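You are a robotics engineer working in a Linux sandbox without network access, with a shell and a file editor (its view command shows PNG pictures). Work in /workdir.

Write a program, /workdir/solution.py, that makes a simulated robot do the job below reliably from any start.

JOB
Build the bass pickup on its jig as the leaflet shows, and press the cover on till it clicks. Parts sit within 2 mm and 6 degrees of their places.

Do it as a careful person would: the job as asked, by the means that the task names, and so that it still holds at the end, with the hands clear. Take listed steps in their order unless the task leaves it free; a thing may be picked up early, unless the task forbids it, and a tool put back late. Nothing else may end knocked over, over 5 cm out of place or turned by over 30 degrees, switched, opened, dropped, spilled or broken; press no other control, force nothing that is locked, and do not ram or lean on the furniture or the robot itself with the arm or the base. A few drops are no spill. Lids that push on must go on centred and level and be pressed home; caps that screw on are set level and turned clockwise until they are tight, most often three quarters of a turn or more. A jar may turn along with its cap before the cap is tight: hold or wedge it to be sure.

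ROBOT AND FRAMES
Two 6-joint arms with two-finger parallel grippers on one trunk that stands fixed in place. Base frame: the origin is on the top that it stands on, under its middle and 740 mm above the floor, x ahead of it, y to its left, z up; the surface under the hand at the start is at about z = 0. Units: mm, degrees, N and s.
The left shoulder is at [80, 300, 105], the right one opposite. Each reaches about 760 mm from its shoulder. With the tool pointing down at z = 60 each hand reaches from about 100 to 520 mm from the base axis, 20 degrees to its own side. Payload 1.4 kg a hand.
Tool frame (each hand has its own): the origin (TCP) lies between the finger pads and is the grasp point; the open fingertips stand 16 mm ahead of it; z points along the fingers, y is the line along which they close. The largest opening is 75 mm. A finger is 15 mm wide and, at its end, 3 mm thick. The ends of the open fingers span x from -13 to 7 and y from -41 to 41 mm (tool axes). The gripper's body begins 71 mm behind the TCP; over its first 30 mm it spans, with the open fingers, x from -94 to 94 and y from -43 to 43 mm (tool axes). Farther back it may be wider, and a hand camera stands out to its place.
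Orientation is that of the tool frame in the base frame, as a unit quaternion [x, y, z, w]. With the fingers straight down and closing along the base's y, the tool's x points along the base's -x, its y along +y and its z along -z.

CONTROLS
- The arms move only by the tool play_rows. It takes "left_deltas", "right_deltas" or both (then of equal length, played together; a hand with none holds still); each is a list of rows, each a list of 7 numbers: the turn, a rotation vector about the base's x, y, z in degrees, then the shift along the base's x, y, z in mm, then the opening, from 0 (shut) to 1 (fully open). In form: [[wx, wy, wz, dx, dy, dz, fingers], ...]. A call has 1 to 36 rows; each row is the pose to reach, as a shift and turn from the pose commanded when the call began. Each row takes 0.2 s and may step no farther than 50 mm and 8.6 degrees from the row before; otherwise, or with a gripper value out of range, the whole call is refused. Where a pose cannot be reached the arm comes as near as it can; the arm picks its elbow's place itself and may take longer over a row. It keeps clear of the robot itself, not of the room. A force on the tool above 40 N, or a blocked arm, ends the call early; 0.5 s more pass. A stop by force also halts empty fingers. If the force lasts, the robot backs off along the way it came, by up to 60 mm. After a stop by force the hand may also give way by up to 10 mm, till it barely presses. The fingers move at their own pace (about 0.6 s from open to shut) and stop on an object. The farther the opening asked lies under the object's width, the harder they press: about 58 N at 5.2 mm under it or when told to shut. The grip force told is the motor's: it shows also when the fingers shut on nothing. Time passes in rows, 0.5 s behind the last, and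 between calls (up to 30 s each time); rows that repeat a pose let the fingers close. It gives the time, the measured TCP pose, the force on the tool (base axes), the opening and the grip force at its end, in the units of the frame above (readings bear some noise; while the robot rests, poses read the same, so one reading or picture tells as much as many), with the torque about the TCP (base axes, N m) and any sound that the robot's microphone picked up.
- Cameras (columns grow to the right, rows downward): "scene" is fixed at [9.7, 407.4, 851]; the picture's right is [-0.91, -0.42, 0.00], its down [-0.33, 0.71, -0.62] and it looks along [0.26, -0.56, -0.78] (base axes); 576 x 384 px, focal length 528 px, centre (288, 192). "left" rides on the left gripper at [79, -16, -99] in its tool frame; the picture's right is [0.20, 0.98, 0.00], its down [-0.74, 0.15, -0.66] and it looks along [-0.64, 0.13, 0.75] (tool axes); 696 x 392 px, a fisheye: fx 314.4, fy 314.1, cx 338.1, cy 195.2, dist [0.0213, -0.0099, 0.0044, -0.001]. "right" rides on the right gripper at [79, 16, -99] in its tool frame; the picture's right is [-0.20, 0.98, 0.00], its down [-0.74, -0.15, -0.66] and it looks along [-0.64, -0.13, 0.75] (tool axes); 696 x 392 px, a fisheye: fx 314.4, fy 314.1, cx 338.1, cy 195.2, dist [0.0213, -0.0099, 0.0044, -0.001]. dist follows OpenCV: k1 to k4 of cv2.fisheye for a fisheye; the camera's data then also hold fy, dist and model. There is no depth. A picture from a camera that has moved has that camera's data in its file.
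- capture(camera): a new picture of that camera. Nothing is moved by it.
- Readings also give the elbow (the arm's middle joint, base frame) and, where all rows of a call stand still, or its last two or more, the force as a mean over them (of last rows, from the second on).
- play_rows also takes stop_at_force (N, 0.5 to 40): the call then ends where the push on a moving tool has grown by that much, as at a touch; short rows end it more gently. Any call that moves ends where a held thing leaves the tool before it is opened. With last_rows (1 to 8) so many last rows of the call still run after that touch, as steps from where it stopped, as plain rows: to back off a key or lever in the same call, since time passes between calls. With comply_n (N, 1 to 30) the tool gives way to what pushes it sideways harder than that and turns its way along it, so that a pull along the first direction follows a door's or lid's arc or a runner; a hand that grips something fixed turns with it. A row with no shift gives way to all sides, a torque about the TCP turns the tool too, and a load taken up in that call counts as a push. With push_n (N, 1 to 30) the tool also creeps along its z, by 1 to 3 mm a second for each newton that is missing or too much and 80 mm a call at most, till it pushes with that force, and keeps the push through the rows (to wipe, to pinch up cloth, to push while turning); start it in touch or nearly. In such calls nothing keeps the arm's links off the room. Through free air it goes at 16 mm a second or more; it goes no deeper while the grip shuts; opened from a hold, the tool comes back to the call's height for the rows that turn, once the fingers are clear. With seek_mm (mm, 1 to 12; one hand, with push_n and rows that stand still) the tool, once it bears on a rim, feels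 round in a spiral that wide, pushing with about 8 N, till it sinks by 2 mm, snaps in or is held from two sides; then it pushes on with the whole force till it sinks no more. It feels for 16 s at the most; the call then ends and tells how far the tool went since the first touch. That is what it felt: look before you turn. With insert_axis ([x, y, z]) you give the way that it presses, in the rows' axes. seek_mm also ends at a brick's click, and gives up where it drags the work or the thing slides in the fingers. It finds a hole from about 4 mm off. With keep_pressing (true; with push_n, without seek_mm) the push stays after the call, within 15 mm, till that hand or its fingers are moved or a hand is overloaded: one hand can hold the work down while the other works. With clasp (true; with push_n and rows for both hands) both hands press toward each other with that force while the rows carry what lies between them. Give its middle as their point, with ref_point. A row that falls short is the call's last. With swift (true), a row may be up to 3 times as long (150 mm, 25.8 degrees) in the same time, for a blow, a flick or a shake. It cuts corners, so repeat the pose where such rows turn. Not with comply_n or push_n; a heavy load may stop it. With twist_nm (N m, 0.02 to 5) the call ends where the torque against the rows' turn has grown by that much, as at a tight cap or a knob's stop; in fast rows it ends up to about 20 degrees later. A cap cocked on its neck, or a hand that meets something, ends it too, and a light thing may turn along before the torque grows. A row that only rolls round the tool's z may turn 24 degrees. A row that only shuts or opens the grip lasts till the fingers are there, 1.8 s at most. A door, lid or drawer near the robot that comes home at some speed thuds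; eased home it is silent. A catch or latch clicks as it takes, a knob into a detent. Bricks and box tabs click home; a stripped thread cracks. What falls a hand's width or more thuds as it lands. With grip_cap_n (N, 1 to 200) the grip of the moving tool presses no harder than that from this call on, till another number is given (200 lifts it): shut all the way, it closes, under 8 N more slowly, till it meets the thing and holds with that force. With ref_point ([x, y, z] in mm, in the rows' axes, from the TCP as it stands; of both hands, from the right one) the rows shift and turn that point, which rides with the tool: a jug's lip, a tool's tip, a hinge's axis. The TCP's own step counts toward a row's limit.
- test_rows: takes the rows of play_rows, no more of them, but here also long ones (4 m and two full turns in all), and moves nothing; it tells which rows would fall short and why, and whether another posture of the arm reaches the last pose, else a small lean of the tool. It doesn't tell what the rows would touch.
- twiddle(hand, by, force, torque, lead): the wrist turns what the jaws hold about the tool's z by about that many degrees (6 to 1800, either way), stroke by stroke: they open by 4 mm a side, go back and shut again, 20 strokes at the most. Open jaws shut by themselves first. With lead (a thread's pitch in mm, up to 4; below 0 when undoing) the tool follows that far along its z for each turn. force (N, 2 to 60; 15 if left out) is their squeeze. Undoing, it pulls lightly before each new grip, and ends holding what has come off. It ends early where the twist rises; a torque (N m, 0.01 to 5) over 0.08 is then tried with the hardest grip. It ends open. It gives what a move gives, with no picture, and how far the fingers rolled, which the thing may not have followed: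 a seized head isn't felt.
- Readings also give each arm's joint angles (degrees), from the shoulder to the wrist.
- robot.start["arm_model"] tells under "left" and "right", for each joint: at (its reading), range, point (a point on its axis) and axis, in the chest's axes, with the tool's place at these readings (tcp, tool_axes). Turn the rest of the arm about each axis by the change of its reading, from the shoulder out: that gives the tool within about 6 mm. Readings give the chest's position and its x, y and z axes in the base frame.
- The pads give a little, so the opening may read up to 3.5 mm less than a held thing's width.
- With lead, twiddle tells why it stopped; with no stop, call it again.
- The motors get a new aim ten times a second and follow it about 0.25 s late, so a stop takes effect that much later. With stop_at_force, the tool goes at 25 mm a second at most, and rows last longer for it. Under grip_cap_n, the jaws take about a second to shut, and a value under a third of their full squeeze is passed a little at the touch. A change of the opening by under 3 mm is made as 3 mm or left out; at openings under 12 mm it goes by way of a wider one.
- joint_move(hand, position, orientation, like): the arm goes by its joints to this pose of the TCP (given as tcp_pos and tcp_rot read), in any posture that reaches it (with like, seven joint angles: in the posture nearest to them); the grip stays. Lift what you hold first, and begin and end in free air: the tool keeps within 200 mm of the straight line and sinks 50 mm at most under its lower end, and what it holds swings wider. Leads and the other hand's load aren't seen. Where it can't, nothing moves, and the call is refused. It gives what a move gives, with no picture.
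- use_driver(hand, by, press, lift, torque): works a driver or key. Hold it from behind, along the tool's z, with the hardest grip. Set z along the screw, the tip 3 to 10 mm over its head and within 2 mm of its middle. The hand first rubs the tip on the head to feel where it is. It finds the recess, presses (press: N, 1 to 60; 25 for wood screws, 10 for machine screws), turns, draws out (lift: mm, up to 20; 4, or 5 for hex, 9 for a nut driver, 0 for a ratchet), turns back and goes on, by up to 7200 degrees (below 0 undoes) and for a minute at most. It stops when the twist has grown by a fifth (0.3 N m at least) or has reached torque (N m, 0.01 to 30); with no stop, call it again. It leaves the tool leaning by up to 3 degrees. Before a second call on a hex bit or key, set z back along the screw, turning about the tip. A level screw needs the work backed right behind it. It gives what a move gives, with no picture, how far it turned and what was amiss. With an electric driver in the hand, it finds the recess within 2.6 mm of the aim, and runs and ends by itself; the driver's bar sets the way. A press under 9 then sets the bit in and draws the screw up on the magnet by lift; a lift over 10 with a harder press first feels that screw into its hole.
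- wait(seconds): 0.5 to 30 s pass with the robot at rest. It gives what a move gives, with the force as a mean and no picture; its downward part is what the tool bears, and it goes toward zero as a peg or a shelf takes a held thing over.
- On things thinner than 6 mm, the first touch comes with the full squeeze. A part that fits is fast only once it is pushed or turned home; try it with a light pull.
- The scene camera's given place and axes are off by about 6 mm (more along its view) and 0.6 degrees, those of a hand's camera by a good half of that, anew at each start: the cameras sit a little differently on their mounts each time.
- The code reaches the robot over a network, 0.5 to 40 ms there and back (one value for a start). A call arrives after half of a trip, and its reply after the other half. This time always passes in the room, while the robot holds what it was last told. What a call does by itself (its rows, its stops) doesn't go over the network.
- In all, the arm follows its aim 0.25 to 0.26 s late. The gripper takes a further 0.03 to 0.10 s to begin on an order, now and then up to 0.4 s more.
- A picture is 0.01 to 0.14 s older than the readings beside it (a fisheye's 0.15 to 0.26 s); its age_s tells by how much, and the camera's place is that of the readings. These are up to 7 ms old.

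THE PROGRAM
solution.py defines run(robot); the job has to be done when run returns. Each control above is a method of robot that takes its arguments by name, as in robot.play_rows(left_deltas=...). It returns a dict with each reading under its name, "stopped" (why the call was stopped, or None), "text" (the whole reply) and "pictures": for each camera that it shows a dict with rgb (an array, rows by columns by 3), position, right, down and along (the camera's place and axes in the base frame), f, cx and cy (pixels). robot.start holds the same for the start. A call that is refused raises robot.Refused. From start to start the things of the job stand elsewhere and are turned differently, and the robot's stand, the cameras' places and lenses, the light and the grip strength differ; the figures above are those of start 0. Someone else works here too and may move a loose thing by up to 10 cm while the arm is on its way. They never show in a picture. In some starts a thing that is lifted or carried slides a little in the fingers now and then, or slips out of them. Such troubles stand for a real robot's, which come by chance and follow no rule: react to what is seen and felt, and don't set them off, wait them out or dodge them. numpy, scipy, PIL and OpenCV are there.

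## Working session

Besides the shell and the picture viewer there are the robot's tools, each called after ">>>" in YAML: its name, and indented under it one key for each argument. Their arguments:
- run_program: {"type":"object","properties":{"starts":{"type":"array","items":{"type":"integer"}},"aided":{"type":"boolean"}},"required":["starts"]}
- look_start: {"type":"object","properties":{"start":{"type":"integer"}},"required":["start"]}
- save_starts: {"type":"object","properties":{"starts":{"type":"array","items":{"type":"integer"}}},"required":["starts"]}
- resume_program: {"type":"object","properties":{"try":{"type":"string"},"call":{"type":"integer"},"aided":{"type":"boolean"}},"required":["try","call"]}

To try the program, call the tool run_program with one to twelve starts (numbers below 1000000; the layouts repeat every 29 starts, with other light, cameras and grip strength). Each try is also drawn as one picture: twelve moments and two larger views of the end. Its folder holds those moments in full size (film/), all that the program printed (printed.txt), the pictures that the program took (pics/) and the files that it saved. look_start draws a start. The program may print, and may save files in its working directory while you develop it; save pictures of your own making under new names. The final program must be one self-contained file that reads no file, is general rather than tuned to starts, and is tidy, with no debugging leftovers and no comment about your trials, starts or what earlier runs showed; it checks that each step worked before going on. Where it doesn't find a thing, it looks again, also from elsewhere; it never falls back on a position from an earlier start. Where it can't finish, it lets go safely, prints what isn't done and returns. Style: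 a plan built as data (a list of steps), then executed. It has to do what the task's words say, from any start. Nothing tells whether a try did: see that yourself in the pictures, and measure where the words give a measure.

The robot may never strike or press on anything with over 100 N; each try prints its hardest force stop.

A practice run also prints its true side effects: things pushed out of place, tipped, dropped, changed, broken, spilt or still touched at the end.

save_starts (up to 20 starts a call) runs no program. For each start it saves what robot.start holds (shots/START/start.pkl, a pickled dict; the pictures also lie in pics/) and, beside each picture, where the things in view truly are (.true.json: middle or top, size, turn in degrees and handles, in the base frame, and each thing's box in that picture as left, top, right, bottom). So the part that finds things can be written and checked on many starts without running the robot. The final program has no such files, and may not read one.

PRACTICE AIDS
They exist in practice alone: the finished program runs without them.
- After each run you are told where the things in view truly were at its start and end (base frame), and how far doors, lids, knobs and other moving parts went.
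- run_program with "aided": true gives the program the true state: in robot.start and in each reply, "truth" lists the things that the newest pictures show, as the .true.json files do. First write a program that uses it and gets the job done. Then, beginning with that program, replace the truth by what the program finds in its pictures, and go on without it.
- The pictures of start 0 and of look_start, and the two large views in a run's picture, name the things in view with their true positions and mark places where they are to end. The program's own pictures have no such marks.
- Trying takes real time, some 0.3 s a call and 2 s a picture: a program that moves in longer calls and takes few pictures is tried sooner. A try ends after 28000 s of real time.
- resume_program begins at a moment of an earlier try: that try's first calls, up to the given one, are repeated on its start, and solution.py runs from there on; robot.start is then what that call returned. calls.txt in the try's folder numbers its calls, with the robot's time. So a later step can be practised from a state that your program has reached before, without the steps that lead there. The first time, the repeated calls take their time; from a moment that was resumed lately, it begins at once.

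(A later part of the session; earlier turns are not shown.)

>>> run_program:
  starts: [233,234,235,236,237,238,239,240,241,242,243,244]

```text
start 233: the program ran to its end; ended at 626 s after 564 calls; force stops 0; side effects: none; picture: runs/051_start233/film.png
truly, at the start (base frame, mm): brass base plate middle [210.0, -174.0, 19.0], turned -84.0 degrees; alnico bar middle [358.0, 35.0, 18.0], turned -90.0 degrees; wound coil middle [185.0, -193.0, 6.0], turned -4.0 degrees; wound coil middle [414.0, -186.0, 6.0], turned 156.0 degrees; pole piece middle [389.0, -362.0, 11.0], turned 153.0 degrees; pole piece middle [457.0, -71.0, 11.0], turned 144.0 degrees; pole piece middle [420.0, -21.0, 11.0], turned 159.0 degrees; pole piece middle [354.0, -257.0, 11.0], turned 114.0 degrees; pole piece middle [385.0, -236.0, 11.0], turned -27.0 degrees; pole piece middle [276.0, -228.0, 11.0], turned -128.0 degrees; pole piece middle [342.0, -322.0, 11.0], turned -151.0 degrees; pole piece middle [268.0, -194.0, 11.0], turned -6.0 degrees; pickup cover middle [302.0, 157.0, 11.0], turned 22.0 degrees; knurled post nut middle [398.0, -485.0, 5.0], turned 90.0 degrees; knurled post nut middle [458.0, -485.0, 5.0], turned 90.0 degrees; brass saddle middle [318.0, -485.0, 8.0], turned -79.0 degrees
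truly, at the end (base frame, mm): brass base plate middle [328.0, -150.0, 29.0], turned -90.0 degrees; alnico bar middle [328.0, -150.0, 26.0], turned -90.0 degrees; wound coil middle [313.0, -149.0, 35.0], turned -90.0 degrees; pole piece middle [342.0, -178.0, 34.0], turned -178.0 degrees; pole piece middle [343.0, -121.0, 34.0], turned 57.0 degrees; pole piece middle [342.0, -140.0, 34.0], turned 72.0 degrees; pole piece middle [313.0, -178.0, 34.0], turned 127.0 degrees; pole piece middle [313.0, -159.0, 34.0], turned -11.0 degrees; pole piece middle [313.0, -140.0, 34.0], turned -118.0 degrees; pole piece middle [343.0, -159.0, 34.0], turned -112.0 degrees; pole piece middle [313.0, -121.0, 34.0], turned -12.0 degrees; pickup cover middle [328.0, -150.0, 33.0], turned 90.0 degrees; brass saddle middle [258.0, -485.0, 8.0], turned -99.0 degrees; brass saddle middle [258.0, -545.0, 8.0], turned -84.0 degrees; brass saddle middle [318.0, -485.0, 8.0], turned -79.0 degrees; brass saddle middle [318.0, -545.0, 8.0], turned -94.0 degrees
The pickup is built and its cover has clicked.

start 234: the program ran to its end; ended at 669 s after 552 calls; force stops 0; side effects: none; picture: runs/051_start234/film.png
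truly, at the start (base frame, mm): brass base plate middle [179.0, 120.0, 19.0], turned 45.0 degrees; alnico bar middle [285.0, 197.0, 8.0], turned -81.0 degrees; wound coil middle [335.0, -4.0, 6.0], turned 95.0 degrees; wound coil middle [452.0, -30.0, 6.0], turned 79.0 degrees; pole piece middle [431.0, -295.0, 11.0], turned 164.0 degrees; pole piece middle [414.0, 56.0, 11.0], turned 173.0 degrees; pole piece middle [396.0, -276.0, 11.0], turned 176.0 degrees; pole piece middle [468.0, -151.0, 11.0], turned -56.0 degrees; pole piece middle [411.0, 10.0, 11.0], turned -145.0 degrees; pole piece middle [383.0, -157.0, 11.0], turned -1.0 degrees; pickup cover middle [373.0, 255.0, 11.0], turned 70.0 degrees; knurled post nut middle [408.0, -335.0, 5.0], turned 90.0 degrees; knurled post nut middle [348.0, -335.0, 5.0], turned 90.0 degrees; bridge bar middle [388.0, -395.0, 5.0], turned -90.0 degrees; brass saddle middle [268.0, -335.0, 8.0], turned -79.0 degrees; brass saddle middle [268.0, -395.0, 8.0], turned -94.0 degrees
truly, at the end (base frame, mm): brass base plate middle [278.0, 0.0, 29.0], turned -90.0 degrees; wound coil middle [262.0, 0.0, 35.0], turned 90.0 degrees; pole piece middle [292.0, 10.0, 34.0], turned 70.0 degrees; pole piece middle [263.0, -28.0, 34.0], turned -147.0 degrees; pole piece middle [262.0, 29.0, 34.0], turned -170.0 degrees; pole piece middle [292.0, -9.0, 34.0], turned 163.0 degrees; pole piece middle [262.0, 10.0, 34.0], turned -137.0 degrees; pole piece middle [263.0, -9.0, 34.0], turned -108.0 degrees; pole piece middle [292.0, -28.0, 34.0], turned 151.0 degrees; pole piece middle [292.0, 28.0, 34.0], turned 21.0 degrees; pickup cover middle [278.0, 0.0, 33.0], turned -90.0 degrees; brass saddle middle [208.0, -395.0, 8.0],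 turned -84.0 degrees; brass saddle middle [268.0, -395.0, 8.0], turned -94.0 degrees; brass saddle middle [208.0, -335.0, 8.0], turned -99.0 degrees; brass saddle middle [268.0, -335.0, 8.0], turned -79.0 degrees; knurled post nut middle [348.0, -335.0, 5.0], turned 90.0 degrees
The pickup is built and its cover has clicked.

start 235: the program ran to its end; ended at 678 s after 560 calls; force stops 0; side effects: none; picture: runs/051_start235/film.png
truly, at the start (base frame, mm): brass base plate middle [215.0, 24.0, 9.0], turned 99.0 degrees; alnico bar middle [358.0, 235.0, 18.0], turned -90.0 degrees; wound coil middle [164.0, -171.0, 6.0], turned 55.0 degrees; wound coil middle [382.0, -147.0, 6.0], turned 113.0 degrees; pole piece middle [428.0, -49.0, 11.0], turned -61.0 degrees; pole piece middle [469.0, -196.0, 11.0], turned -49.0 degrees; pole piece middle [360.0, 155.0, 11.0], turned 42.0 degrees; pole piece middle [514.0, -95.0, 11.0], turned 54.0 degrees; pole piece middle [401.0, 22.0, 11.0], turned -26.0 degrees; pole piece middle [440.0, -109.0, 11.0], turned -63.0 degrees; pickup cover middle [459.0, 111.0, 11.0], turned 70.0 degrees; knurled post nut middle [398.0, -285.0, 5.0], turned 90.0 degrees; knurled post nut middle [458.0, -285.0, 5.0], turned 90.0 degrees; bridge bar middle [438.0, -345.0, 5.0], turned -90.0 degrees; brass saddle middle [318.0, -285.0, 8.0], turned -79.0 degrees; brass saddle middle [318.0, -345.0, 8.0], turned -94.0 degrees
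truly, at the end (base frame, mm): brass base plate middle [328.0, 50.0, 29.0], turned 90.0 degrees; wound coil middle [343.0, 50.0, 35.0], turned 90.0 degrees; wound coil middle [313.0, 50.0, 35.0], turned 90.0 degrees; pole piece middle [313.0, 78.0, 34.0], turned -117.0 degrees; pole piece middle [343.0, 78.0, 34.0], turned -12.0 degrees; pole piece middle [313.0, 59.0, 34.0], turned 100.0 degrees; pole piece middle [313.0, 40.0, 34.0], turned 25.0 degrees; pole piece middle [343.0, 40.0, 34.0], turned 12.0 degrees; pole piece middle [313.0, 21.0, 34.0], turned -71.0 degrees; pole piece middle [343.0, 59.0, 34.0], turned -45.0 degrees; pole piece middle [343.0, 21.0, 34.0], turned -64.0 degrees; pickup cover middle [328.0, 50.0, 33.0], turned 90.0 degrees; brass saddle middle [258.0, -345.0, 8.0], turned -84.0 degrees; brass saddle middle [318.0, -345.0, 8.0], turned -94.0 degrees; brass saddle middle [258.0, -285.0, 8.0], turned -99.0 degrees; brass saddle middle [318.0, -285.0, 8.0], turned -79.0 degrees
The pickup is built and its cover has clicked.

start 236: the program ran to its end; ended at 693 s after 600 calls; force stops 0; side effects: none; picture: runs/051_start236/film.png
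truly, at the start (base frame, mm): brass base plate middle [435.0, 204.0, 9.0], turned -35.0 degrees; alnico bar middle [358.0, 135.0, 18.0], turned -90.0 degrees; wound coil middle [180.0, -7.0, 6.0], turned 143.0 degrees; wound coil middle [148.0, -92.0, 6.0], turned -21.0 degrees; pole piece middle [300.0, -2.0, 20.0], turned -44.0 degrees; pole piece middle [374.0, -253.0, 11.0], turned -55.0 degrees; pole piece middle [555.0, -262.0, 11.0], turned 10.0 degrees; pole piece middle [479.0, -1.0, 11.0], turned -131.0 degrees; pole piece middle [397.0, -78.0, 11.0], turned -46.0 degrees; pole piece middle [435.0, -175.0, 11.0], turned -7.0 degrees; pole piece middle [225.0, -281.0, 11.0], turned 83.0 degrees; pole piece middle [481.0, -272.0, 11.0], turned 97.0 degrees; pickup cover middle [455.0, 77.0, 11.0], turned 160.0 degrees; knurled post nut middle [398.0, -385.0, 5.0], turned 90.0 degrees; knurled post nut middle [458.0, -385.0, 5.0], turned 90.0 degrees; brass saddle middle [318.0, -385.0, 8.0], turned -79.0 degrees
truly, at the end (base frame, mm): brass base plate middle [328.0, -50.0, 29.0], turned -90.0 degrees; pole piece middle [313.0, -79.0, 34.0], turned -56.0 degrees; pole piece middle [343.0, -22.0, 34.0], turned -32.0 degrees; pole piece middle [344.0, -79.0, 34.0], turned 65.0 degrees; pole piece middle [313.0, -41.0, 34.0], turned -123.0 degrees; pole piece middle [313.0, -60.0, 34.0], turned -35.0 degrees; pole piece middle [313.0, -22.0, 34.0], turned 23.0 degrees; pole piece middle [343.0, -41.0, 34.0], turned 86.0 degrees; pole piece middle [343.0, -60.0, 34.0], turned 146.0 degrees; pickup cover middle [328.0, -50.0, 33.0], turned 90.0 degrees; brass saddle middle [258.0, -445.0, 8.0], turned -84.0 degrees; brass saddle middle [258.0, -385.0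, 8.0], turned -99.0 degrees; brass saddle middle [318.0, -445.0, 8.0], turned -94.0 degrees; brass saddle middle [318.0, -385.0, 8.0], turned -79.0 degrees; knurled post nut middle [398.0, -385.0, 5.0], turned 90.0 degrees; bridge bar middle [438.0, -445.0, 5.0], turned -90.0 degrees
The pickup is built and its cover has clicked.

start 237: the program ran to its end; ended at 755 s after 654 calls; force stops 0; side effects: none; picture: runs/051_start237/film.png
truly, at the start (base frame, mm): brass base plate middle [191.0, -44.0, 9.0], turned -74.0 degrees; alnico bar middle [358.0, 235.0, 18.0], turned -90.0 degrees; wound coil middle [90.0, -47.0, 6.0], turned 90.0 degrees; wound coil middle [441.0, -128.0, 6.0], turned 59.0 degrees; pole piece middle [497.0, 165.0, 11.0], turned -129.0 degrees; pole piece middle [242.0, 146.0, 11.0], turned -58.0 degrees; pole piece middle [399.0, 112.0, 11.0], turned -57.0 degrees; pole piece middle [415.0, 215.0, 11.0], turned -88.0 degrees; pole piece middle [302.0, -8.0, 20.0], turned 162.0 degrees; pole piece middle [297.0, 30.0, 20.0], turned 80.0 degrees; pole piece middle [115.0, -167.0, 11.0], turned 133.0 degrees; pole piece middle [318.0, -247.0, 11.0], turned -61.0 degrees; pickup cover middle [434.0, 6.0, 11.0], turned 117.0 degrees; knurled post nut middle [398.0, -285.0, 5.0], turned 90.0 degrees; knurled post nut middle [458.0, -285.0, 5.0], turned 90.0 degrees; bridge bar middle [438.0, -345.0, 5.0], turned -90.0 degrees
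truly, at the end (base frame, mm): brass base plate middle [328.0, 50.0, 29.0], turned -90.0 degrees; wound coil middle [342.0, 50.0, 35.0], turned 90.0 degrees; wound coil middle [312.0, 50.0, 35.0], turned 90.0 degrees; pole piece middle [343.0, 41.0, 34.0], turned -82.0 degrees; pole piece middle [313.0, 78.0, 34.0], turned -59.0 degrees; pole piece middle [312.0, 60.0, 34.0], turned -70.0 degrees; pole piece middle [342.0, 22.0, 34.0], turned -124.0 degrees; pole piece middle [313.0, 21.0, 34.0], turned -179.0 degrees; pole piece middle [313.0, 40.0, 34.0], turned 101.0 degrees; pole piece middle [343.0, 79.0, 34.0], turned -34.0 degrees; pole piece middle [343.0, 60.0, 34.0], turned -27.0 degrees; pickup cover middle [328.0, 50.0, 33.0], turned 90.0 degrees; brass saddle middle [258.0, -345.0, 8.0], turned -84.0 degrees; brass saddle middle [318.0, -345.0, 8.0], turned -94.0 degrees; brass saddle middle [258.0, -285.0, 8.0], turned -99.0 degrees; brass saddle middle [318.0, -285.0, 8.0], turned -79.0 degrees
The pickup is built and its cover has clicked.

start 238: the program ran to its end; ended at 750 s after 642 calls; force stops 0; side effects: none; picture: runs/051_start238/film.png
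truly, at the start (base frame, mm): brass base plate middle [362.0, 190.0, 9.0], turned -92.0 degrees; alnico bar middle [290.0, 186.0, 8.0], turned -91.0 degrees; wound coil middle [183.0, -51.0, 6.0], turned 10.0 degrees; wound coil middle [364.0, -237.0, 6.0], turned 95.0 degrees; pole piece middle [113.0, 0.0, 11.0], turned -41.0 degrees; pole piece middle [198.0, -9.0, 11.0], turned -22.0 degrees; pole piece middle [219.0, 99.0, 11.0], turned 63.0 degrees; pole piece middle [308.0, -154.0, 11.0], turned -90.0 degrees; pole piece middle [462.0, -253.0, 11.0], turned -60.0 degrees; pole piece middle [157.0, 60.0, 11.0], turned 38.0 degrees; pole piece middle [415.0, -235.0, 11.0], turned -83.0 degrees; pole piece middle [252.0, 56.0, 20.0], turned 43.0 degrees; pickup cover middle [395.0, 15.0, 11.0], turned -37.0 degrees; knurled post nut middle [408.0, -335.0, 5.0], turned 90.0 degrees; knurled post nut middle [348.0, -335.0, 5.0], turned 90.0 degrees; bridge bar middle [388.0, -395.0, 5.0], turned -90.0 degrees
truly, at the end (base frame, mm): brass base plate middle [278.0, 0.0, 29.0], turned -90.0 degrees; alnico bar middle [277.0, 0.0, 26.0], turned 90.0 degrees; wound coil middle [263.0, 0.0, 35.0], turned 90.0 degrees; wound coil middle [292.0, 0.0, 35.0], turned 90.0 degrees; pole piece middle [293.0, -10.0, 34.0], turned -19.0 degrees; pole piece middle [263.0, -29.0, 34.0], turned -35.0 degrees; pole piece middle [263.0, 10.0, 34.0], turned 54.0 degrees; pole piece middle [293.0, -29.0, 34.0], turned -69.0 degrees; pole piece middle [263.0, 29.0, 34.0], turned 44.0 degrees; pole piece middle [263.0, -9.0, 34.0], turned 43.0 degrees; pickup cover middle [278.0, 0.0, 33.0], turned -90.0 degrees; brass saddle middle [208.0, -395.0, 8.0], turned -84.0 degrees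; brass saddle middle [268.0, -395.0, 8.0], turned -94.0 degrees; brass saddle middle [208.0, -335.0, 8.0], turned -99.0 degrees; brass saddle middle [268.0, -335.0, 8.0], turned -79.0 degrees; knurled post nut middle [348.0, -335.0, 5.0], turned 90.0 degrees
The pickup is built and its cover has clicked.

start 239: the program ran to its end; ended at 670 s after 587 calls; force stops 0; side effects: none; picture: runs/051_start239/film.png
truly, at the start (base frame, mm): brass base plate middle [218.0, 79.0, 19.0], turned -31.0 degrees; alnico bar middle [334.0, 46.0, 8.0], turned -82.0 degrees; wound coil middle [419.0, -305.0, 6.0], turned 13.0 degrees; wound coil middle [172.0, -98.0, 6.0], turned -32.0 degrees; pole piece middle [213.0, -225.0, 11.0], turned -97.0 degrees; pole piece middle [417.0, -35.0, 11.0], turned 1.0 degrees; pole piece middle [466.0, -103.0, 11.0], turned -36.0 degrees; pole piece middle [256.0, -121.0, 11.0], turned -178.0 degrees; pole piece middle [302.0, -161.0, 20.0], turned -69.0 degrees; pole piece middle [254.0, -175.0, 11.0], turned -72.0 degrees; pole piece middle [335.0, -455.0, 11.0], turned 170.0 degrees; pole piece middle [437.0, -162.0, 11.0], turned 155.0 degrees; pickup cover middle [406.0, 141.0, 11.0], turned 102.0 degrees; knurled post nut middle [398.0, -485.0, 5.0], turned 90.0 degrees; knurled post nut middle [458.0, -485.0, 5.0], turned 90.0 degrees; brass saddle middle [318.0, -485.0, 8.0], turned -79.0 degrees
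truly, at the end (base frame, mm): brass base plate middle [328.0, -150.0, 29.0], turned -90.0 degrees; pole piece middle [313.0, -178.0, 34.0], turned -91.0 degrees; pole piece middle [343.0, -140.0, 34.0], turned -3.0 degrees; pole piece middle [343.0, -159.0, 34.0], turned -71.0 degrees; pole piece middle [313.0, -121.0, 34.0], turned 176.0 degrees; pole piece middle [313.0, -159.0, 34.0], turned -70.0 degrees; pole piece middle [313.0, -140.0, 34.0], turned -64.0 degrees; pole piece middle [343.0, -122.0, 34.0], turned -123.0 degrees; pole piece middle [343.0, -178.0, 34.0], turned 163.0 degrees; pickup cover middle [328.0, -150.0, 33.0], turned 90.0 degrees; brass saddle middle [258.0, -485.0, 8.0], turned -99.0 degrees; brass saddle middle [258.0, -545.0, 8.0], turned -84.0 degrees; brass saddle middle [318.0, -485.0, 8.0], turned -79.0 degrees; brass saddle middle [318.0, -545.0, 8.0], turned -94.0 degrees; knurled post nut middle [398.0, -485.0, 5.0], turned 90.0 degrees; bridge bar middle [438.0, -545.0, 5.0], turned -90.0 degrees
The pickup is built and its cover has clicked.

start 240: the program ran to its end; ended at 697 s after 614 calls; force stops 0; side effects: none; picture: runs/051_start240/film.png
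truly, at the start (base frame, mm): brass base plate middle [268.0, 384.0, 21.0], turned -94.0 degrees; alnico bar middle [308.0, 435.0, 18.0], turned -90.0 degrees; wound coil middle [349.0, 43.0, 6.0], turned -30.0 degrees; wound coil middle [107.0, 80.0, 6.0], turned 90.0 degrees; pole piece middle [171.0, 141.0, 11.0], turned -134.0 degrees; pole piece middle [189.0, 182.0, 11.0], turned 25.0 degrees; pole piece middle [209.0, 332.0, 11.0], turned 20.0 degrees; pole piece middle [151.0, 22.0, 11.0], turned 93.0 degrees; pole piece middle [246.0, 227.0, 20.0], turned -26.0 degrees; pole piece middle [299.0, -18.0, 11.0], turned -40.0 degrees; pickup cover middle [384.0, 241.0, 11.0], turned -2.0 degrees; red bass body middle [333.0, -424.0, 32.0], turned -90.0 degrees; pickup leaflet middle [582.0, 280.0, 133.0], turned -90.0 degrees; bridge leaflet middle [592.0, -280.0, 133.0], turned -90.0 degrees; bridge bar middle [388.0, -145.0, 5.0], turned -90.0 degrees; brass saddle middle [268.0, -145.0, 8.0], turned -94.0 degrees
truly, at the end (base frame, mm): brass base plate middle [278.0, 250.0, 29.0], turned 90.0 degrees; wound coil middle [293.0, 250.0, 35.0], turned -90.0 degrees; wound coil middle [263.0, 251.0, 35.0], turned 90.0 degrees; pole piece middle [293.0, 279.0, 34.0], turned -76.0 degrees; pole piece middle [293.0, 241.0, 34.0], turned 54.0 degrees; pole piece middle [293.0, 260.0, 34.0], turned -53.0 degrees; pole piece middle [263.0, 241.0, 34.0], turned 146.0 degrees; pole piece middle [263.0, 222.0, 34.0], turned 41.0 degrees; pole piece middle [293.0, 222.0, 34.0], turned -21.0 degrees; pole piece middle [263.0, 260.0, 34.0], turned -34.0 degrees; pole piece middle [263.0, 279.0, 34.0], turned 7.0 degrees; pickup cover middle [278.0, 250.0, 33.0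], turned -90.0 degrees; red bass body middle [333.0, -424.0, 32.0], turned -90.0 degrees; brass saddle middle [208.0, -145.0, 8.0], turned -84.0 degrees; brass saddle middle [268.0, -145.0, 8.0], turned -94.0 degrees; brass saddle middle [208.0, -85.0, 8.0], turned -99.0 degrees
Trying again: the fingers don't get round the pole piece.
The pickup is built and its cover has clicked.

start 241: the program ran to its end; ended at 749 s after 657 calls; force stops 0; side effects: none; picture: runs/051_start241/film.png
truly, at the start (base frame, mm): brass base plate middle [408.0, 40.0, 21.0], turned 148.0 degrees; alnico bar middle [332.0, 249.0, 8.0], turned -84.0 degrees; wound coil middle [425.0, 26.0, 6.0], turned -35.0 degrees; wound coil middle [401.0, -94.0, 6.0], turned 172.0 degrees; pole piece middle [464.0, -246.0, 11.0], turned -170.0 degrees; pole piece middle [300.0, 56.0, 20.0], turned 79.0 degrees; pole piece middle [300.0, 111.0, 20.0], turned 11.0 degrees; pole piece middle [349.0, -168.0, 11.0], turned 44.0 degrees; pole piece middle [476.0, -135.0, 11.0], turned 180.0 degrees; pickup cover middle [458.0, 220.0, 11.0], turned 23.0 degrees; knurled post nut middle [398.0, -285.0, 5.0], turned 90.0 degrees; knurled post nut middle [458.0, -285.0, 5.0], turned 90.0 degrees; bridge bar middle [438.0, -345.0, 5.0], turned -90.0 degrees; brass saddle middle [318.0, -285.0, 8.0], turned -79.0 degrees; brass saddle middle [318.0, -345.0, 8.0], turned -94.0 degrees; brass saddle middle [258.0, -285.0, 8.0], turned -99.0 degrees
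truly, at the end (base frame, mm): brass base plate middle [328.0, 50.0, 29.0], turned 90.0 degrees; pole piece middle [343.0, 41.0, 34.0], turned 148.0 degrees; pole piece middle [312.0, 22.0, 34.0], turned 77.0 degrees; pole piece middle [312.0, 41.0, 34.0], turned -4.0 degrees; pole piece middle [312.0, 78.0, 34.0], turned 111.0 degrees; pole piece middle [342.0, 21.0, 34.0], turned -121.0 degrees; pole piece middle [342.0, 78.0, 34.0], turned 169.0 degrees; pole piece middle [343.0, 60.0, 34.0], turned 97.0 degrees; pole piece middle [312.0, 59.0, 34.0], turned -69.0 degrees; pickup cover middle [328.0, 50.0, 33.0], turned -90.0 degrees; brass saddle middle [258.0, -345.0, 8.0], turned -84.0 degrees; brass saddle middle [318.0, -345.0, 8.0], turned -94.0 degrees; brass saddle middle [258.0, -285.0, 8.0], turned -99.0 degrees; brass saddle middle [318.0, -285.0, 8.0], turned -79.0 degrees; red bass body middle [383.0, -624.0, 32.0], turned -90.0 degrees; knurled post nut middle [398.0, -285.0, 5.0], turned 90.0 degrees
The pickup is built and its cover has clicked.

start 242: the program ran to its end; ended at 712 s after 604 calls; force stops 0; side effects: none; picture: runs/051_start242/film.png
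truly, at the start (base frame, mm): brass base plate middle [223.0, 195.0, 12.0], turned -131.0 degrees; alnico bar middle [358.0, 135.0, 18.0], turned -90.0 degrees; wound coil middle [239.0, -46.0, 6.0], turned -177.0 degrees; wound coil middle [451.0, -115.0, 6.0], turned -9.0 degrees; pole piece middle [454.0, -160.0, 11.0], turned -80.0 degrees; pole piece middle [413.0, -38.0, 11.0], turned 139.0 degrees; pole piece middle [457.0, -219.0, 11.0], turned -15.0 degrees; pole piece middle [302.0, -106.0, 20.0], turned -132.0 degrees; pole piece middle [331.0, -230.0, 11.0], turned -167.0 degrees; pickup cover middle [447.0, 122.0, 11.0], turned 58.0 degrees; knurled post nut middle [398.0, -385.0, 5.0], turned 90.0 degrees; knurled post nut middle [458.0, -385.0, 5.0], turned 90.0 degrees; brass saddle middle [318.0, -385.0, 8.0], turned -79.0 degrees; bridge bar middle [438.0, -445.0, 5.0], turned -90.0 degrees; brass saddle middle [258.0, -385.0, 8.0], turned -99.0 degrees; brass saddle middle [318.0, -445.0, 8.0], turned -94.0 degrees
truly, at the end (base frame, mm): brass base plate middle [328.0, -50.0, 29.0], turned 90.0 degrees; wound coil middle [343.0, -50.0, 35.0], turned -90.0 degrees; wound coil middle [313.0, -51.0, 35.0], turned 90.0 degrees; pole piece middle [343.0, -22.0, 34.0], turned 108.0 degrees; pole piece middle [343.0, -41.0, 34.0], turned -19.0 degrees; pole piece middle [313.0, -41.0, 34.0], turned -56.0 degrees; pole piece middle [343.0, -79.0, 34.0], turned 137.0 degrees; pole piece middle [313.0, -79.0, 34.0], turned 16.0 degrees; pole piece middle [343.0, -60.0, 34.0], turned -128.0 degrees; pole piece middle [313.0, -22.0, 34.0], turned -27.0 degrees; pole piece middle [313.0, -60.0, 34.0], turned -127.0 degrees; pickup cover middle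 [328.0, -50.0, 33.0], turned -90.0 degrees; brass saddle middle [258.0, -445.0, 8.0], turned -84.0 degrees; brass saddle middle [258.0, -385.0, 8.0], turned -99.0 degrees; brass saddle middle [318.0, -445.0, 8.0], turned -94.0 degrees; brass saddle middle [318.0, -385.0, 8.0], turned -79.0 degrees
The pickup is built and its cover has clicked.

start 243: the program ran to its end; ended at 735 s after 633 calls; force stops 0; side effects: none; picture: runs/051_start243/film.png
truly, at the start (base frame, mm): brass base plate middle [216.0, 356.0, 12.0], turned -102.0 degrees; alnico bar middle [341.0, 393.0, 8.0], turned -90.0 degrees; wound coil middle [397.0, 59.0, 6.0], turned 63.0 degrees; wound coil middle [427.0, -64.0, 6.0], turned -145.0 degrees; pole piece middle [417.0, 274.0, 11.0], turned 31.0 degrees; pole piece middle [221.0, 139.0, 11.0], turned -152.0 degrees; pole piece middle [244.0, 190.0, 11.0], turned 151.0 degrees; pole piece middle [407.0, 167.0, 11.0], turned -180.0 degrees; pole piece middle [310.0, 107.0, 5.0], turned -180.0 degrees; pole piece middle [441.0, 203.0, 11.0], turned -123.0 degrees; pole piece middle [154.0, 66.0, 11.0], turned 162.0 degrees; pole piece middle [208.0, 227.0, 11.0], turned -38.0 degrees; pickup cover middle [422.0, 441.0, 11.0], turned -73.0 degrees; bridge bar middle [438.0, -195.0, 5.0], turned -90.0 degrees; brass saddle middle [318.0, -195.0, 8.0], turned -94.0 degrees; red bass body middle [383.0, -474.0, 32.0], turned -90.0 degrees
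truly, at the end (base frame, mm): brass base plate middle [328.0, 200.0, 29.0], turned 90.0 degrees; wound coil middle [343.0, 200.0, 35.0], turned 90.0 degrees; pole piece middle [343.0, 210.0, 34.0], turned 14.0 degrees; pole piece middle [313.0, 171.0, 34.0], turned -137.0 degrees; pole piece middle [343.0, 191.0, 34.0], turned 154.0 degrees; pole piece middle [343.0, 172.0, 34.0], turned 169.0 degrees; pole piece middle [313.0, 228.0, 34.0], turned -12.0 degrees; pole piece middle [343.0, 229.0, 34.0], turned -119.0 degrees; pole piece middle [313.0, 209.0, 34.0], turned -125.0 degrees; pole piece middle [313.0, 190.0, 34.0], turned -80.0 degrees; pickup cover middle [328.0, 200.0, 33.0], turned -90.0 degrees; red bass body middle [383.0, -474.0, 32.0], turned -90.0 degrees; bridge bar middle [438.0, -195.0, 5.0], turned -90.0 degrees; knurled post nut middle [398.0, -135.0, 5.0], turned 90.0 degrees
The pickup is built and its cover has clicked.

start 244: the program ran to its end; ended at 894 s after 867 calls; force stops 0; side effects: none; picture: runs/051_start244/film.png
truly, at the start (base frame, mm): brass base plate middle [249.0, 471.0, 21.0], turned -111.0 degrees; alnico bar middle [358.0, 485.0, 18.0], turned -90.0 degrees; wound coil middle [468.0, 226.0, 6.0], turned -9.0 degrees; wound coil middle [422.0, 328.0, 6.0], turned 114.0 degrees; pole piece middle [214.0, 368.0, 11.0], turned 118.0 degrees; pole piece middle [234.0, 239.0, 11.0], turned -2.0 degrees; pole piece middle [334.0, 406.0, 11.0], turned -11.0 degrees; pole piece middle [427.0, 406.0, 11.0], turned -95.0 degrees; pole piece middle [238.0, 274.0, 11.0], turned 174.0 degrees; pole piece middle [185.0, 223.0, 11.0], turned 127.0 degrees; pole piece middle [544.0, 67.0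, 11.0], turned -88.0 degrees; pole piece middle [459.0, 169.0, 11.0], turned -78.0 degrees; pickup cover middle [441.0, 508.0, 11.0], turned -94.0 degrees; red bass body middle [383.0, -374.0, 32.0], turned -90.0 degrees; bridge bar middle [438.0, -95.0, 5.0], turned -90.0 degrees; pickup leaflet middle [642.0, 315.0, 133.0], turned -90.0 degrees
truly, at the end (base frame, mm): brass base plate middle [328.0, 300.0, 29.0], turned 90.0 degrees; wound coil middle [313.0, 300.0, 35.0], turned -90.0 degrees; wound coil middle [343.0, 301.0, 35.0], turned 90.0 degrees; pole piece middle [343.0, 329.0, 34.0], turned 104.0 degrees; pole piece middle [313.0, 272.0, 34.0], turned 8.0 degrees; pole piece middle [343.0, 291.0, 34.0], turned -25.0 degrees; pole piece middle [343.0, 310.0, 34.0], turned -107.0 degrees; pole piece middle [343.0, 272.0, 34.0], turned -175.0 degrees; pole piece middle [313.0, 291.0, 34.0], turned 132.0 degrees; pole piece middle [313.0, 329.0, 34.0], turned -154.0 degrees; pole piece middle [313.0, 310.0, 34.0], turned -61.0 degrees; pickup cover middle [328.0, 300.0, 33.0], turned 90.0 degrees; red bass body middle [383.0, -374.0, 32.0], turned -90.0 degrees; brass saddle middle [258.0, -35.0, 8.0], turned -99.0 degrees
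Trying again: the base plate isn't where it was.
Trying again: the pole piece doesn't go in.
The pickup is built and its cover has clicked.
```

```bash
cd /workdir && cat dev/precover.py && cmp solution.py runs/051_start233/solution.py && python3 dev/precover.py $(for s in $(seq 233 244); do echo 051_start$s; done); for d in runs/051_*; do echo "$d: $(cat $d/printed.txt | tr '\n' '|' | cut -c1-300)"; done
```

```text
# precover.py RUN_start ...: a hand picture that shows the gap between the coils, and the last one, of the cover
import sys,glob,cv2,json,numpy as np
cells=[]
for a in sys.argv[1:]:
    r,s=a.split('_'); d=f'/workdir/runs/{int(r):03d}_start{s}'; ps=sorted(glob.glob(d+'/pics/*.png'),key=lambda p:int(p.split('/')[-1].split('_')[0]))
    def score(p):
        im=cv2.blur(cv2.imread(p),(3,3))[::-1,::-1][150:392,200:500].astype(int); b,g,r=im.transpose(2,0,1)
        cream=((r>120)&(g>.85*r)&(b>.55*r)&(b<.92*r)&(g<r)).astype(np.uint8)
        between=cv2.morphologyEx(cream,cv2.MORPH_CLOSE,np.ones((35,35),np.uint8))>cream
        return (between&(b>=r)&(b>=g)&(b>35)&(b<110)).sum()
    best=max(ps[len(ps)//2:-5],key=score)
    ims=[cv2.imread(best)[::-1,::-1][132:392,170:520].copy(),cv2.imread(ps[-1])[::-1,::-1][100:360,170:520].copy()]
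    cv2.putText(ims[0],s,(5,20),0,.7,(0,255,255),2); cells.append(np.hstack(ims))
if len(cells)%2: cells.append(cells[0]*0)
cv2.imwrite('/workdir/tmp/b.png',np.vstack([np.hstack(cells[i:i+2]) for i in range(0,len(cells),2)]))
runs/051_start233: The pickup is built and its cover has clicked.|
runs/051_start234: The pickup is built and its cover has clicked.|
runs/051_start235: The pickup is built and its cover has clicked.|
runs/051_start236: The pickup is built and its cover has clicked.|
runs/051_start237: The pickup is built and its cover has clicked.|
runs/051_start238: The pickup is built and its cover has clicked.|
runs/051_start239: The pickup is built and its cover has clicked.|
runs/051_start240: Trying again: the fingers don't get round the pole piece.|The pickup is built and its cover has clicked.|
runs/051_start241: The pickup is built and its cover has clicked.|
runs/051_start242: The pickup is built and its cover has clicked.|
runs/051_start243: The pickup is built and its cover has clicked.|
runs/051_start244: Trying again: the base plate isn't where it was.|Trying again: the pole piece doesn't go in.|The pickup is built and its cover has clicked.|Traceback (most recent call last):
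  File "/workdir/dev/precover.py", line 11, in <module>
    best=max(ps[len(ps)//2:-5],key=score)
ValueError: max() iterable argument is empty
```

View /workdir/tmp/b.png

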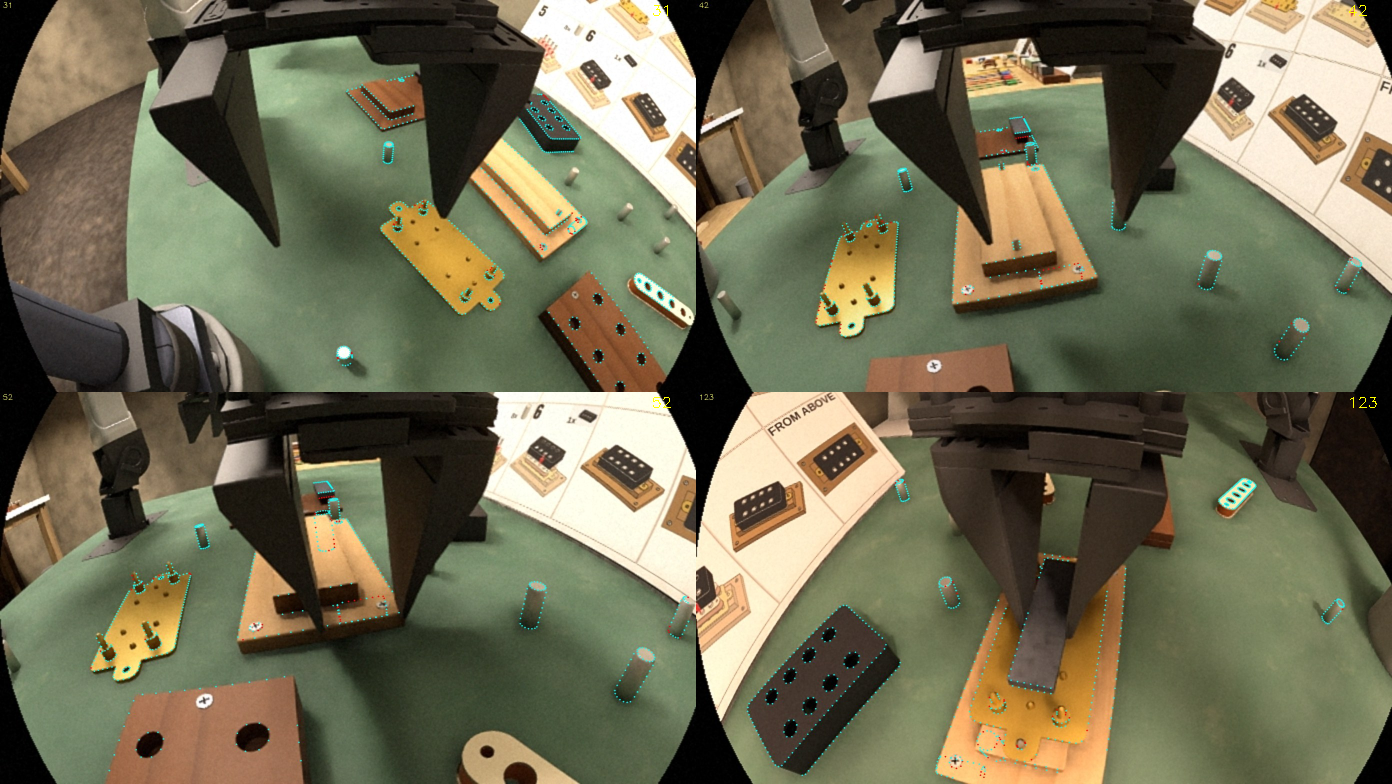

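```bash
cd /workdir && rm -f tmp/b.png && python3 dev/precover.py $(for s in $(seq 233 244); do echo 051_$s; done) && ls -la tmp/b.png
```

```text
-rw-r--r-- 1 agent agent 2884790 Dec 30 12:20 tmp/b.png
```

View /workdir/tmp/b.png

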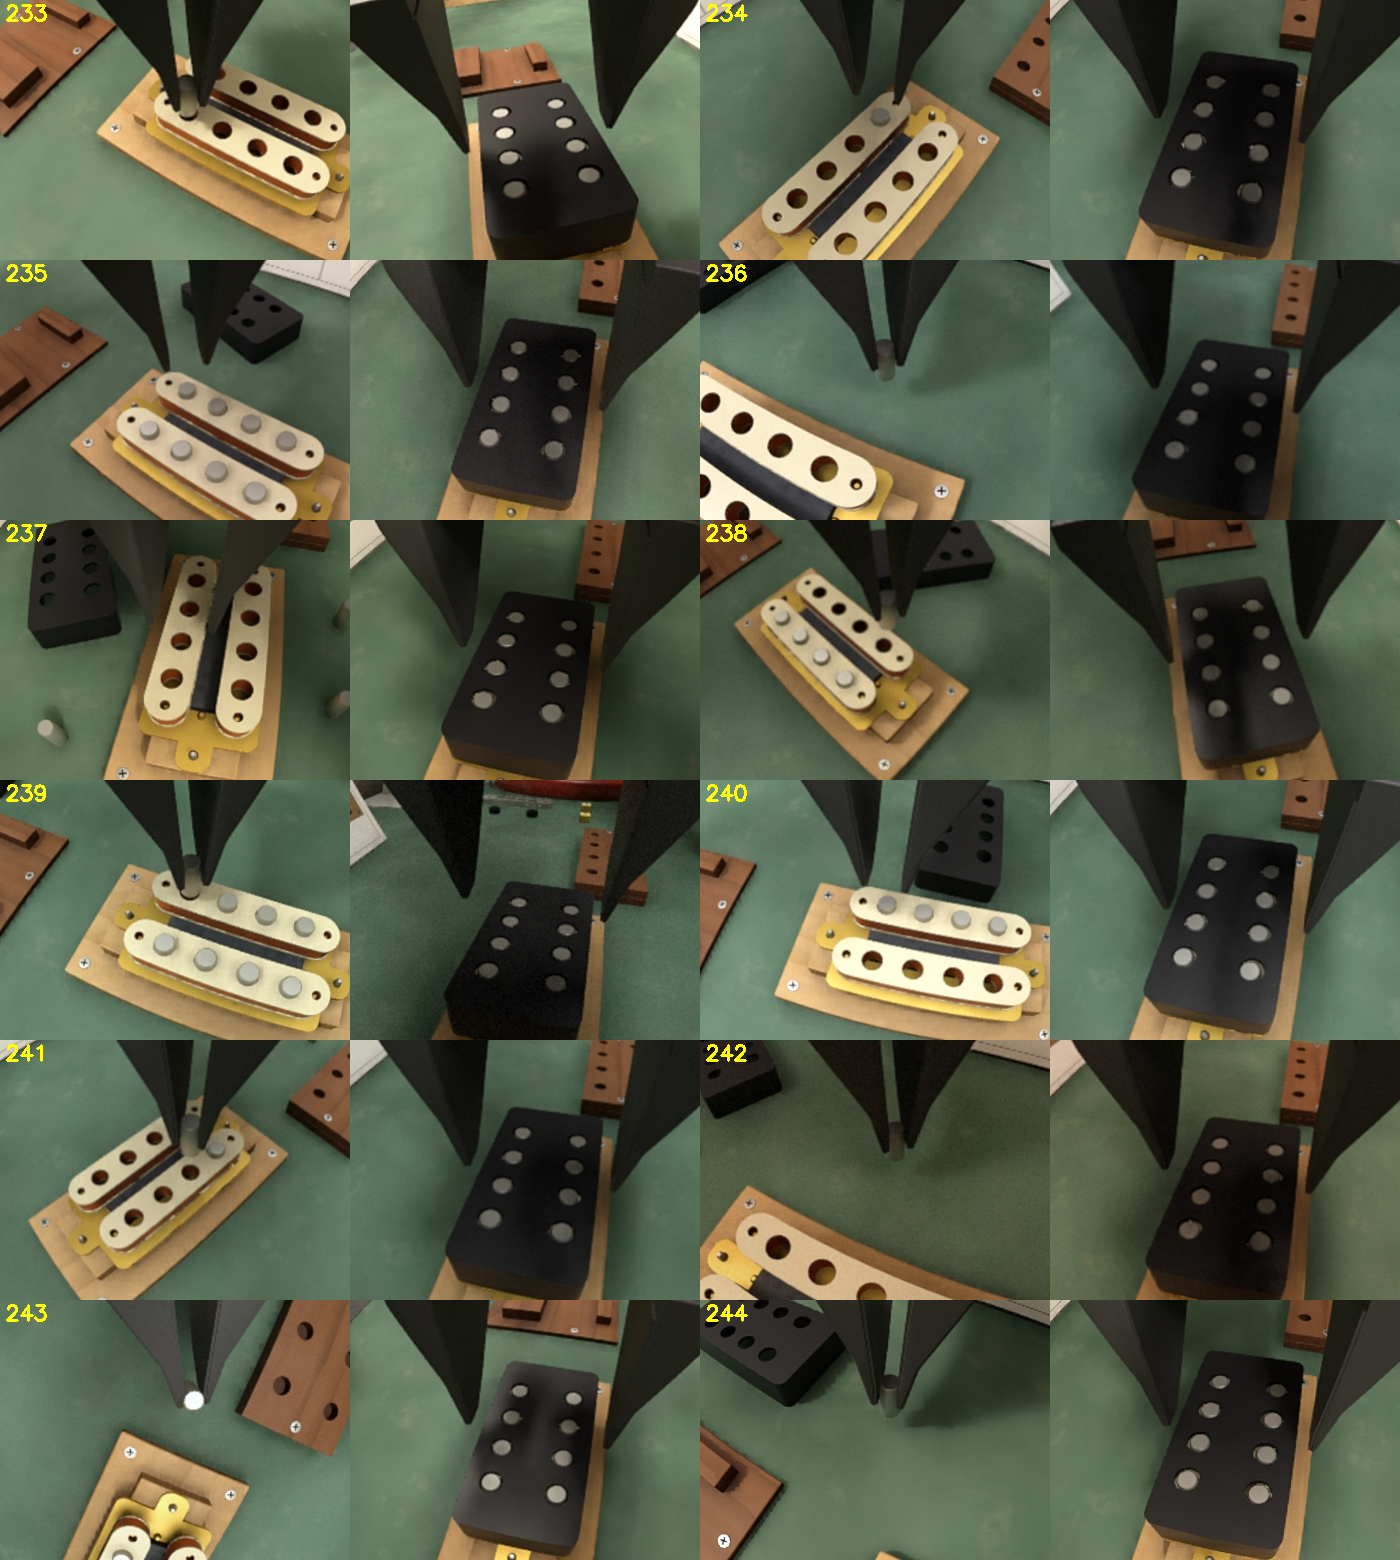

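```bash
cd /workdir && cat dev/sheet.py; ls runs/051_start244/pics/*.png | wc -l; ls runs/051_start243/pics/*.png | wc -l; head -5 runs/051_start244/calls.txt | cut -c1-200; for s in $(seq 233 244); do echo $s $(grep -ci 'thud\|snap\|click' runs/051_start$s/calls.txt); done; ls runs/051_start244/pics/*.png | xargs -n1 basename | tr '\n' ' ' | sed 's/.png//g; s/_left/l/g; s/_right/r/g'
```

```text
# sheet.py RUN_start cols scale first last [step]: the program's own pictures
import sys,glob,cv2,numpy as np
r,s=sys.argv[1].split('_'); d=f'/workdir/runs/{int(r):03d}_start{s}'; cols,sc=int(sys.argv[2]),float(sys.argv[3])
ps=sorted(glob.glob(d+'/pics/*.png'),key=lambda p:int(p.split('/')[-1].split('_')[0]))
ps=[p for p in ps if 'scene' not in p][int(sys.argv[4]):int(sys.argv[5]):int(sys.argv[6]) if len(sys.argv)>6 else 1]; ims=[]
for p in ps:
    im=cv2.resize(cv2.imread(p)[::-1,::-1],None,fx=sc,fy=sc,interpolation=cv2.INTER_AREA); cv2.putText(im,p.split('/')[-1][:-4],(5,15),0,.5,(0,255,255),1); ims.append(im)
while len(ims)%cols: ims.append(ims[0]*0)
cv2.imwrite('/workdir/tmp/a.png',np.vstack([np.hstack(ims[i:i+cols]) for i in range(0,len(ims),cols)])); print(len(glob.glob(d+'/pics/*.png')))
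129
113
1 0.1 s capture
2 3.5 s play_rows
3 3.6 s capture
4 6.7 s play_rows
5 6.8 s capture
233 0
234 0
235 0
236 0
237 0
238 0
239 0
240 0
241 0
242 0
243 0
244 0
000l 000r 000_scene 001l 003l 006l 008l 011l 013l 016l 018l 021l 023l 026l 028l 031r 034r 036r 042l 046l 049l 123l 134l 139l 142l 165l 169l 182l 187l 192l 195l 211l 217l 228l 231l 236l 240l 255l 259l 270l 273l 277l 281l 297l 302l 310l 313l 317l 321l 336l 340l 350l 354l 357l 361l 375l 379l 391l 394l 397l 402l 414l 419l 428l 431l 434l 439l 454l 459l 468l 471l 474l 478l 491l 495l 504l 507l 510l 514l 528l 533l 543l 546l 549l 552l 566l 570l 578l 582l 585l 589l 603l 608l 617l 620l 623l 628l 645l 672l 695l 715l 732l 744l 763l 767l 768l 771l 772l 788l 795l 798l 801l 823l 826l 827l 830l 831l 835l 845l 848l 851l 856l 869l 873l 881l 884l 888l 893l 910l 
```

View /workdir/runs/051_start244/film.png

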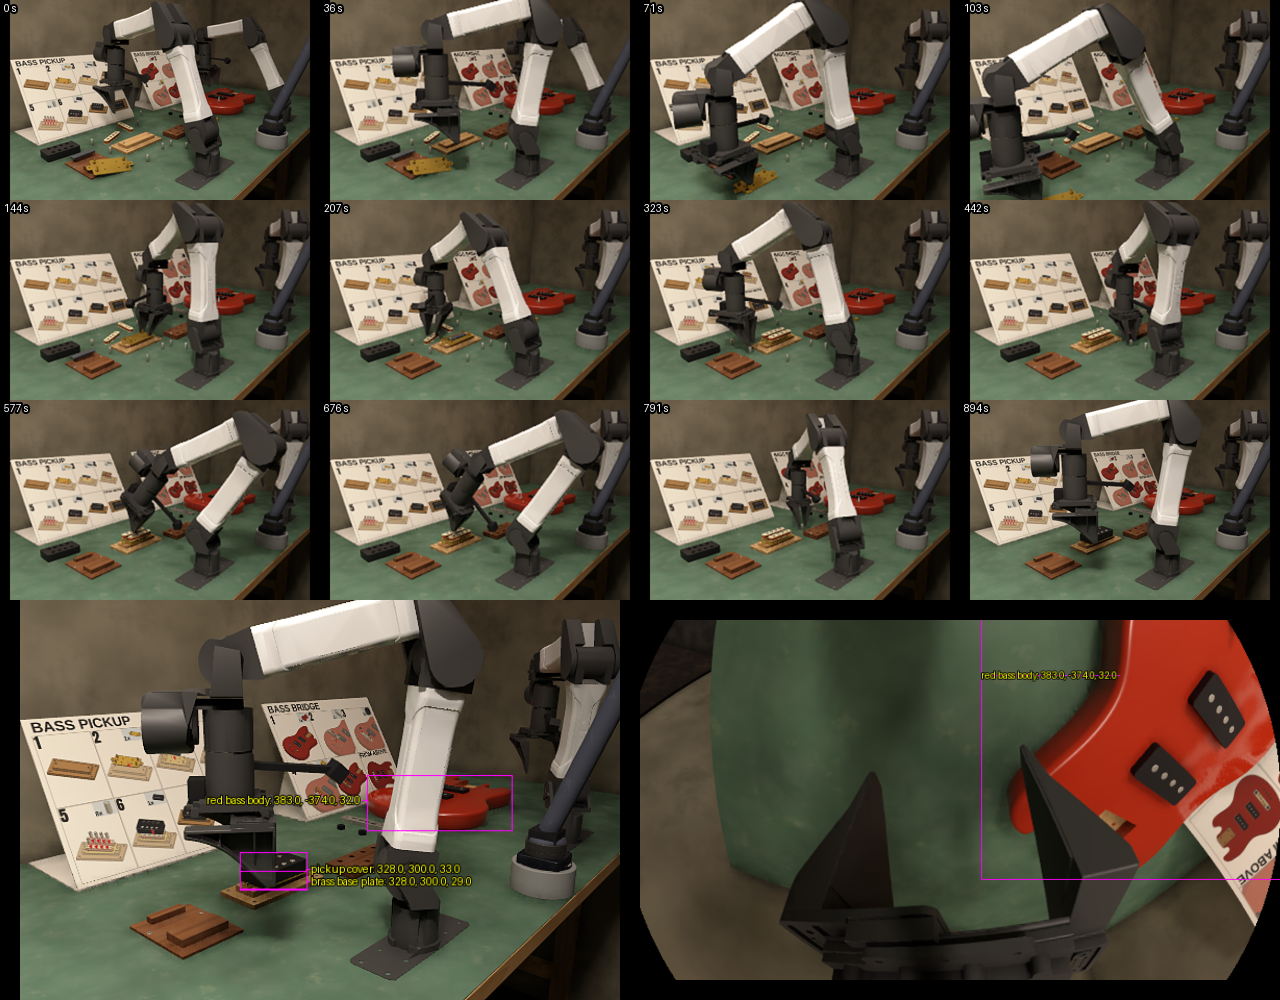

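```bash
cd /workdir && python3 - <<'EOF'
import cv2,glob,numpy as np
def get(s,name):
    p=glob.glob(f'runs/051_start{s}/pics/{name}_*.png')[0]; im=cv2.imread(p)[::-1,::-1].copy(); im=cv2.resize(im,None,fx=2/3,fy=2/3,interpolation=cv2.INTER_AREA)
    cv2.putText(im,f'{s} {name}',(5,18),0,.6,(0,255,255),2); return im
ims=[get(244,n) for n in '036 042 046 049 123 134 211 297 628 645 672 744 788 851 873'.split()]
ps=sorted(glob.glob('runs/051_start243/pics/*.png'),key=lambda p:int(p.split('/')[-1].split('_')[0]))
ims+=[get(243,ps[i].split('/')[-1].split('_')[0]) for i in (-8,-14,-20)]
cv2.imwrite('tmp/a.png',np.vstack([np.hstack(ims[i:i+3]) for i in range(0,len(ims),3)]))
EOF
sed -n '36,56p' runs/051_start244/calls.txt | tr '\n' ';'; awk '{print $4}' runs/051_start244/calls.txt | sort | uniq -c
```

```text
36 55.5 s play_rows;37 55.5 s capture;38 55.9 s test_rows;39 60.3 s play_rows;40 60.3 s capture;41 60.8 s test_rows;42 60.9 s test_rows;43 61.0 s test_rows;44 61.1 s test_rows;45 61.2 s test_rows;46 61.3 s test_rows;47 61.3 s test_rows;48 61.4 s test_rows;49 61.5 s test_rows;50 61.6 s test_rows;51 61.7 s test_rows;52 61.8 s test_rows;53 61.8 s test_rows;54 61.9 s test_rows;55 62.0 s test_rows;56 62.1 s test_rows;    126 capture
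    600 play_rows
    141 test_rows
```

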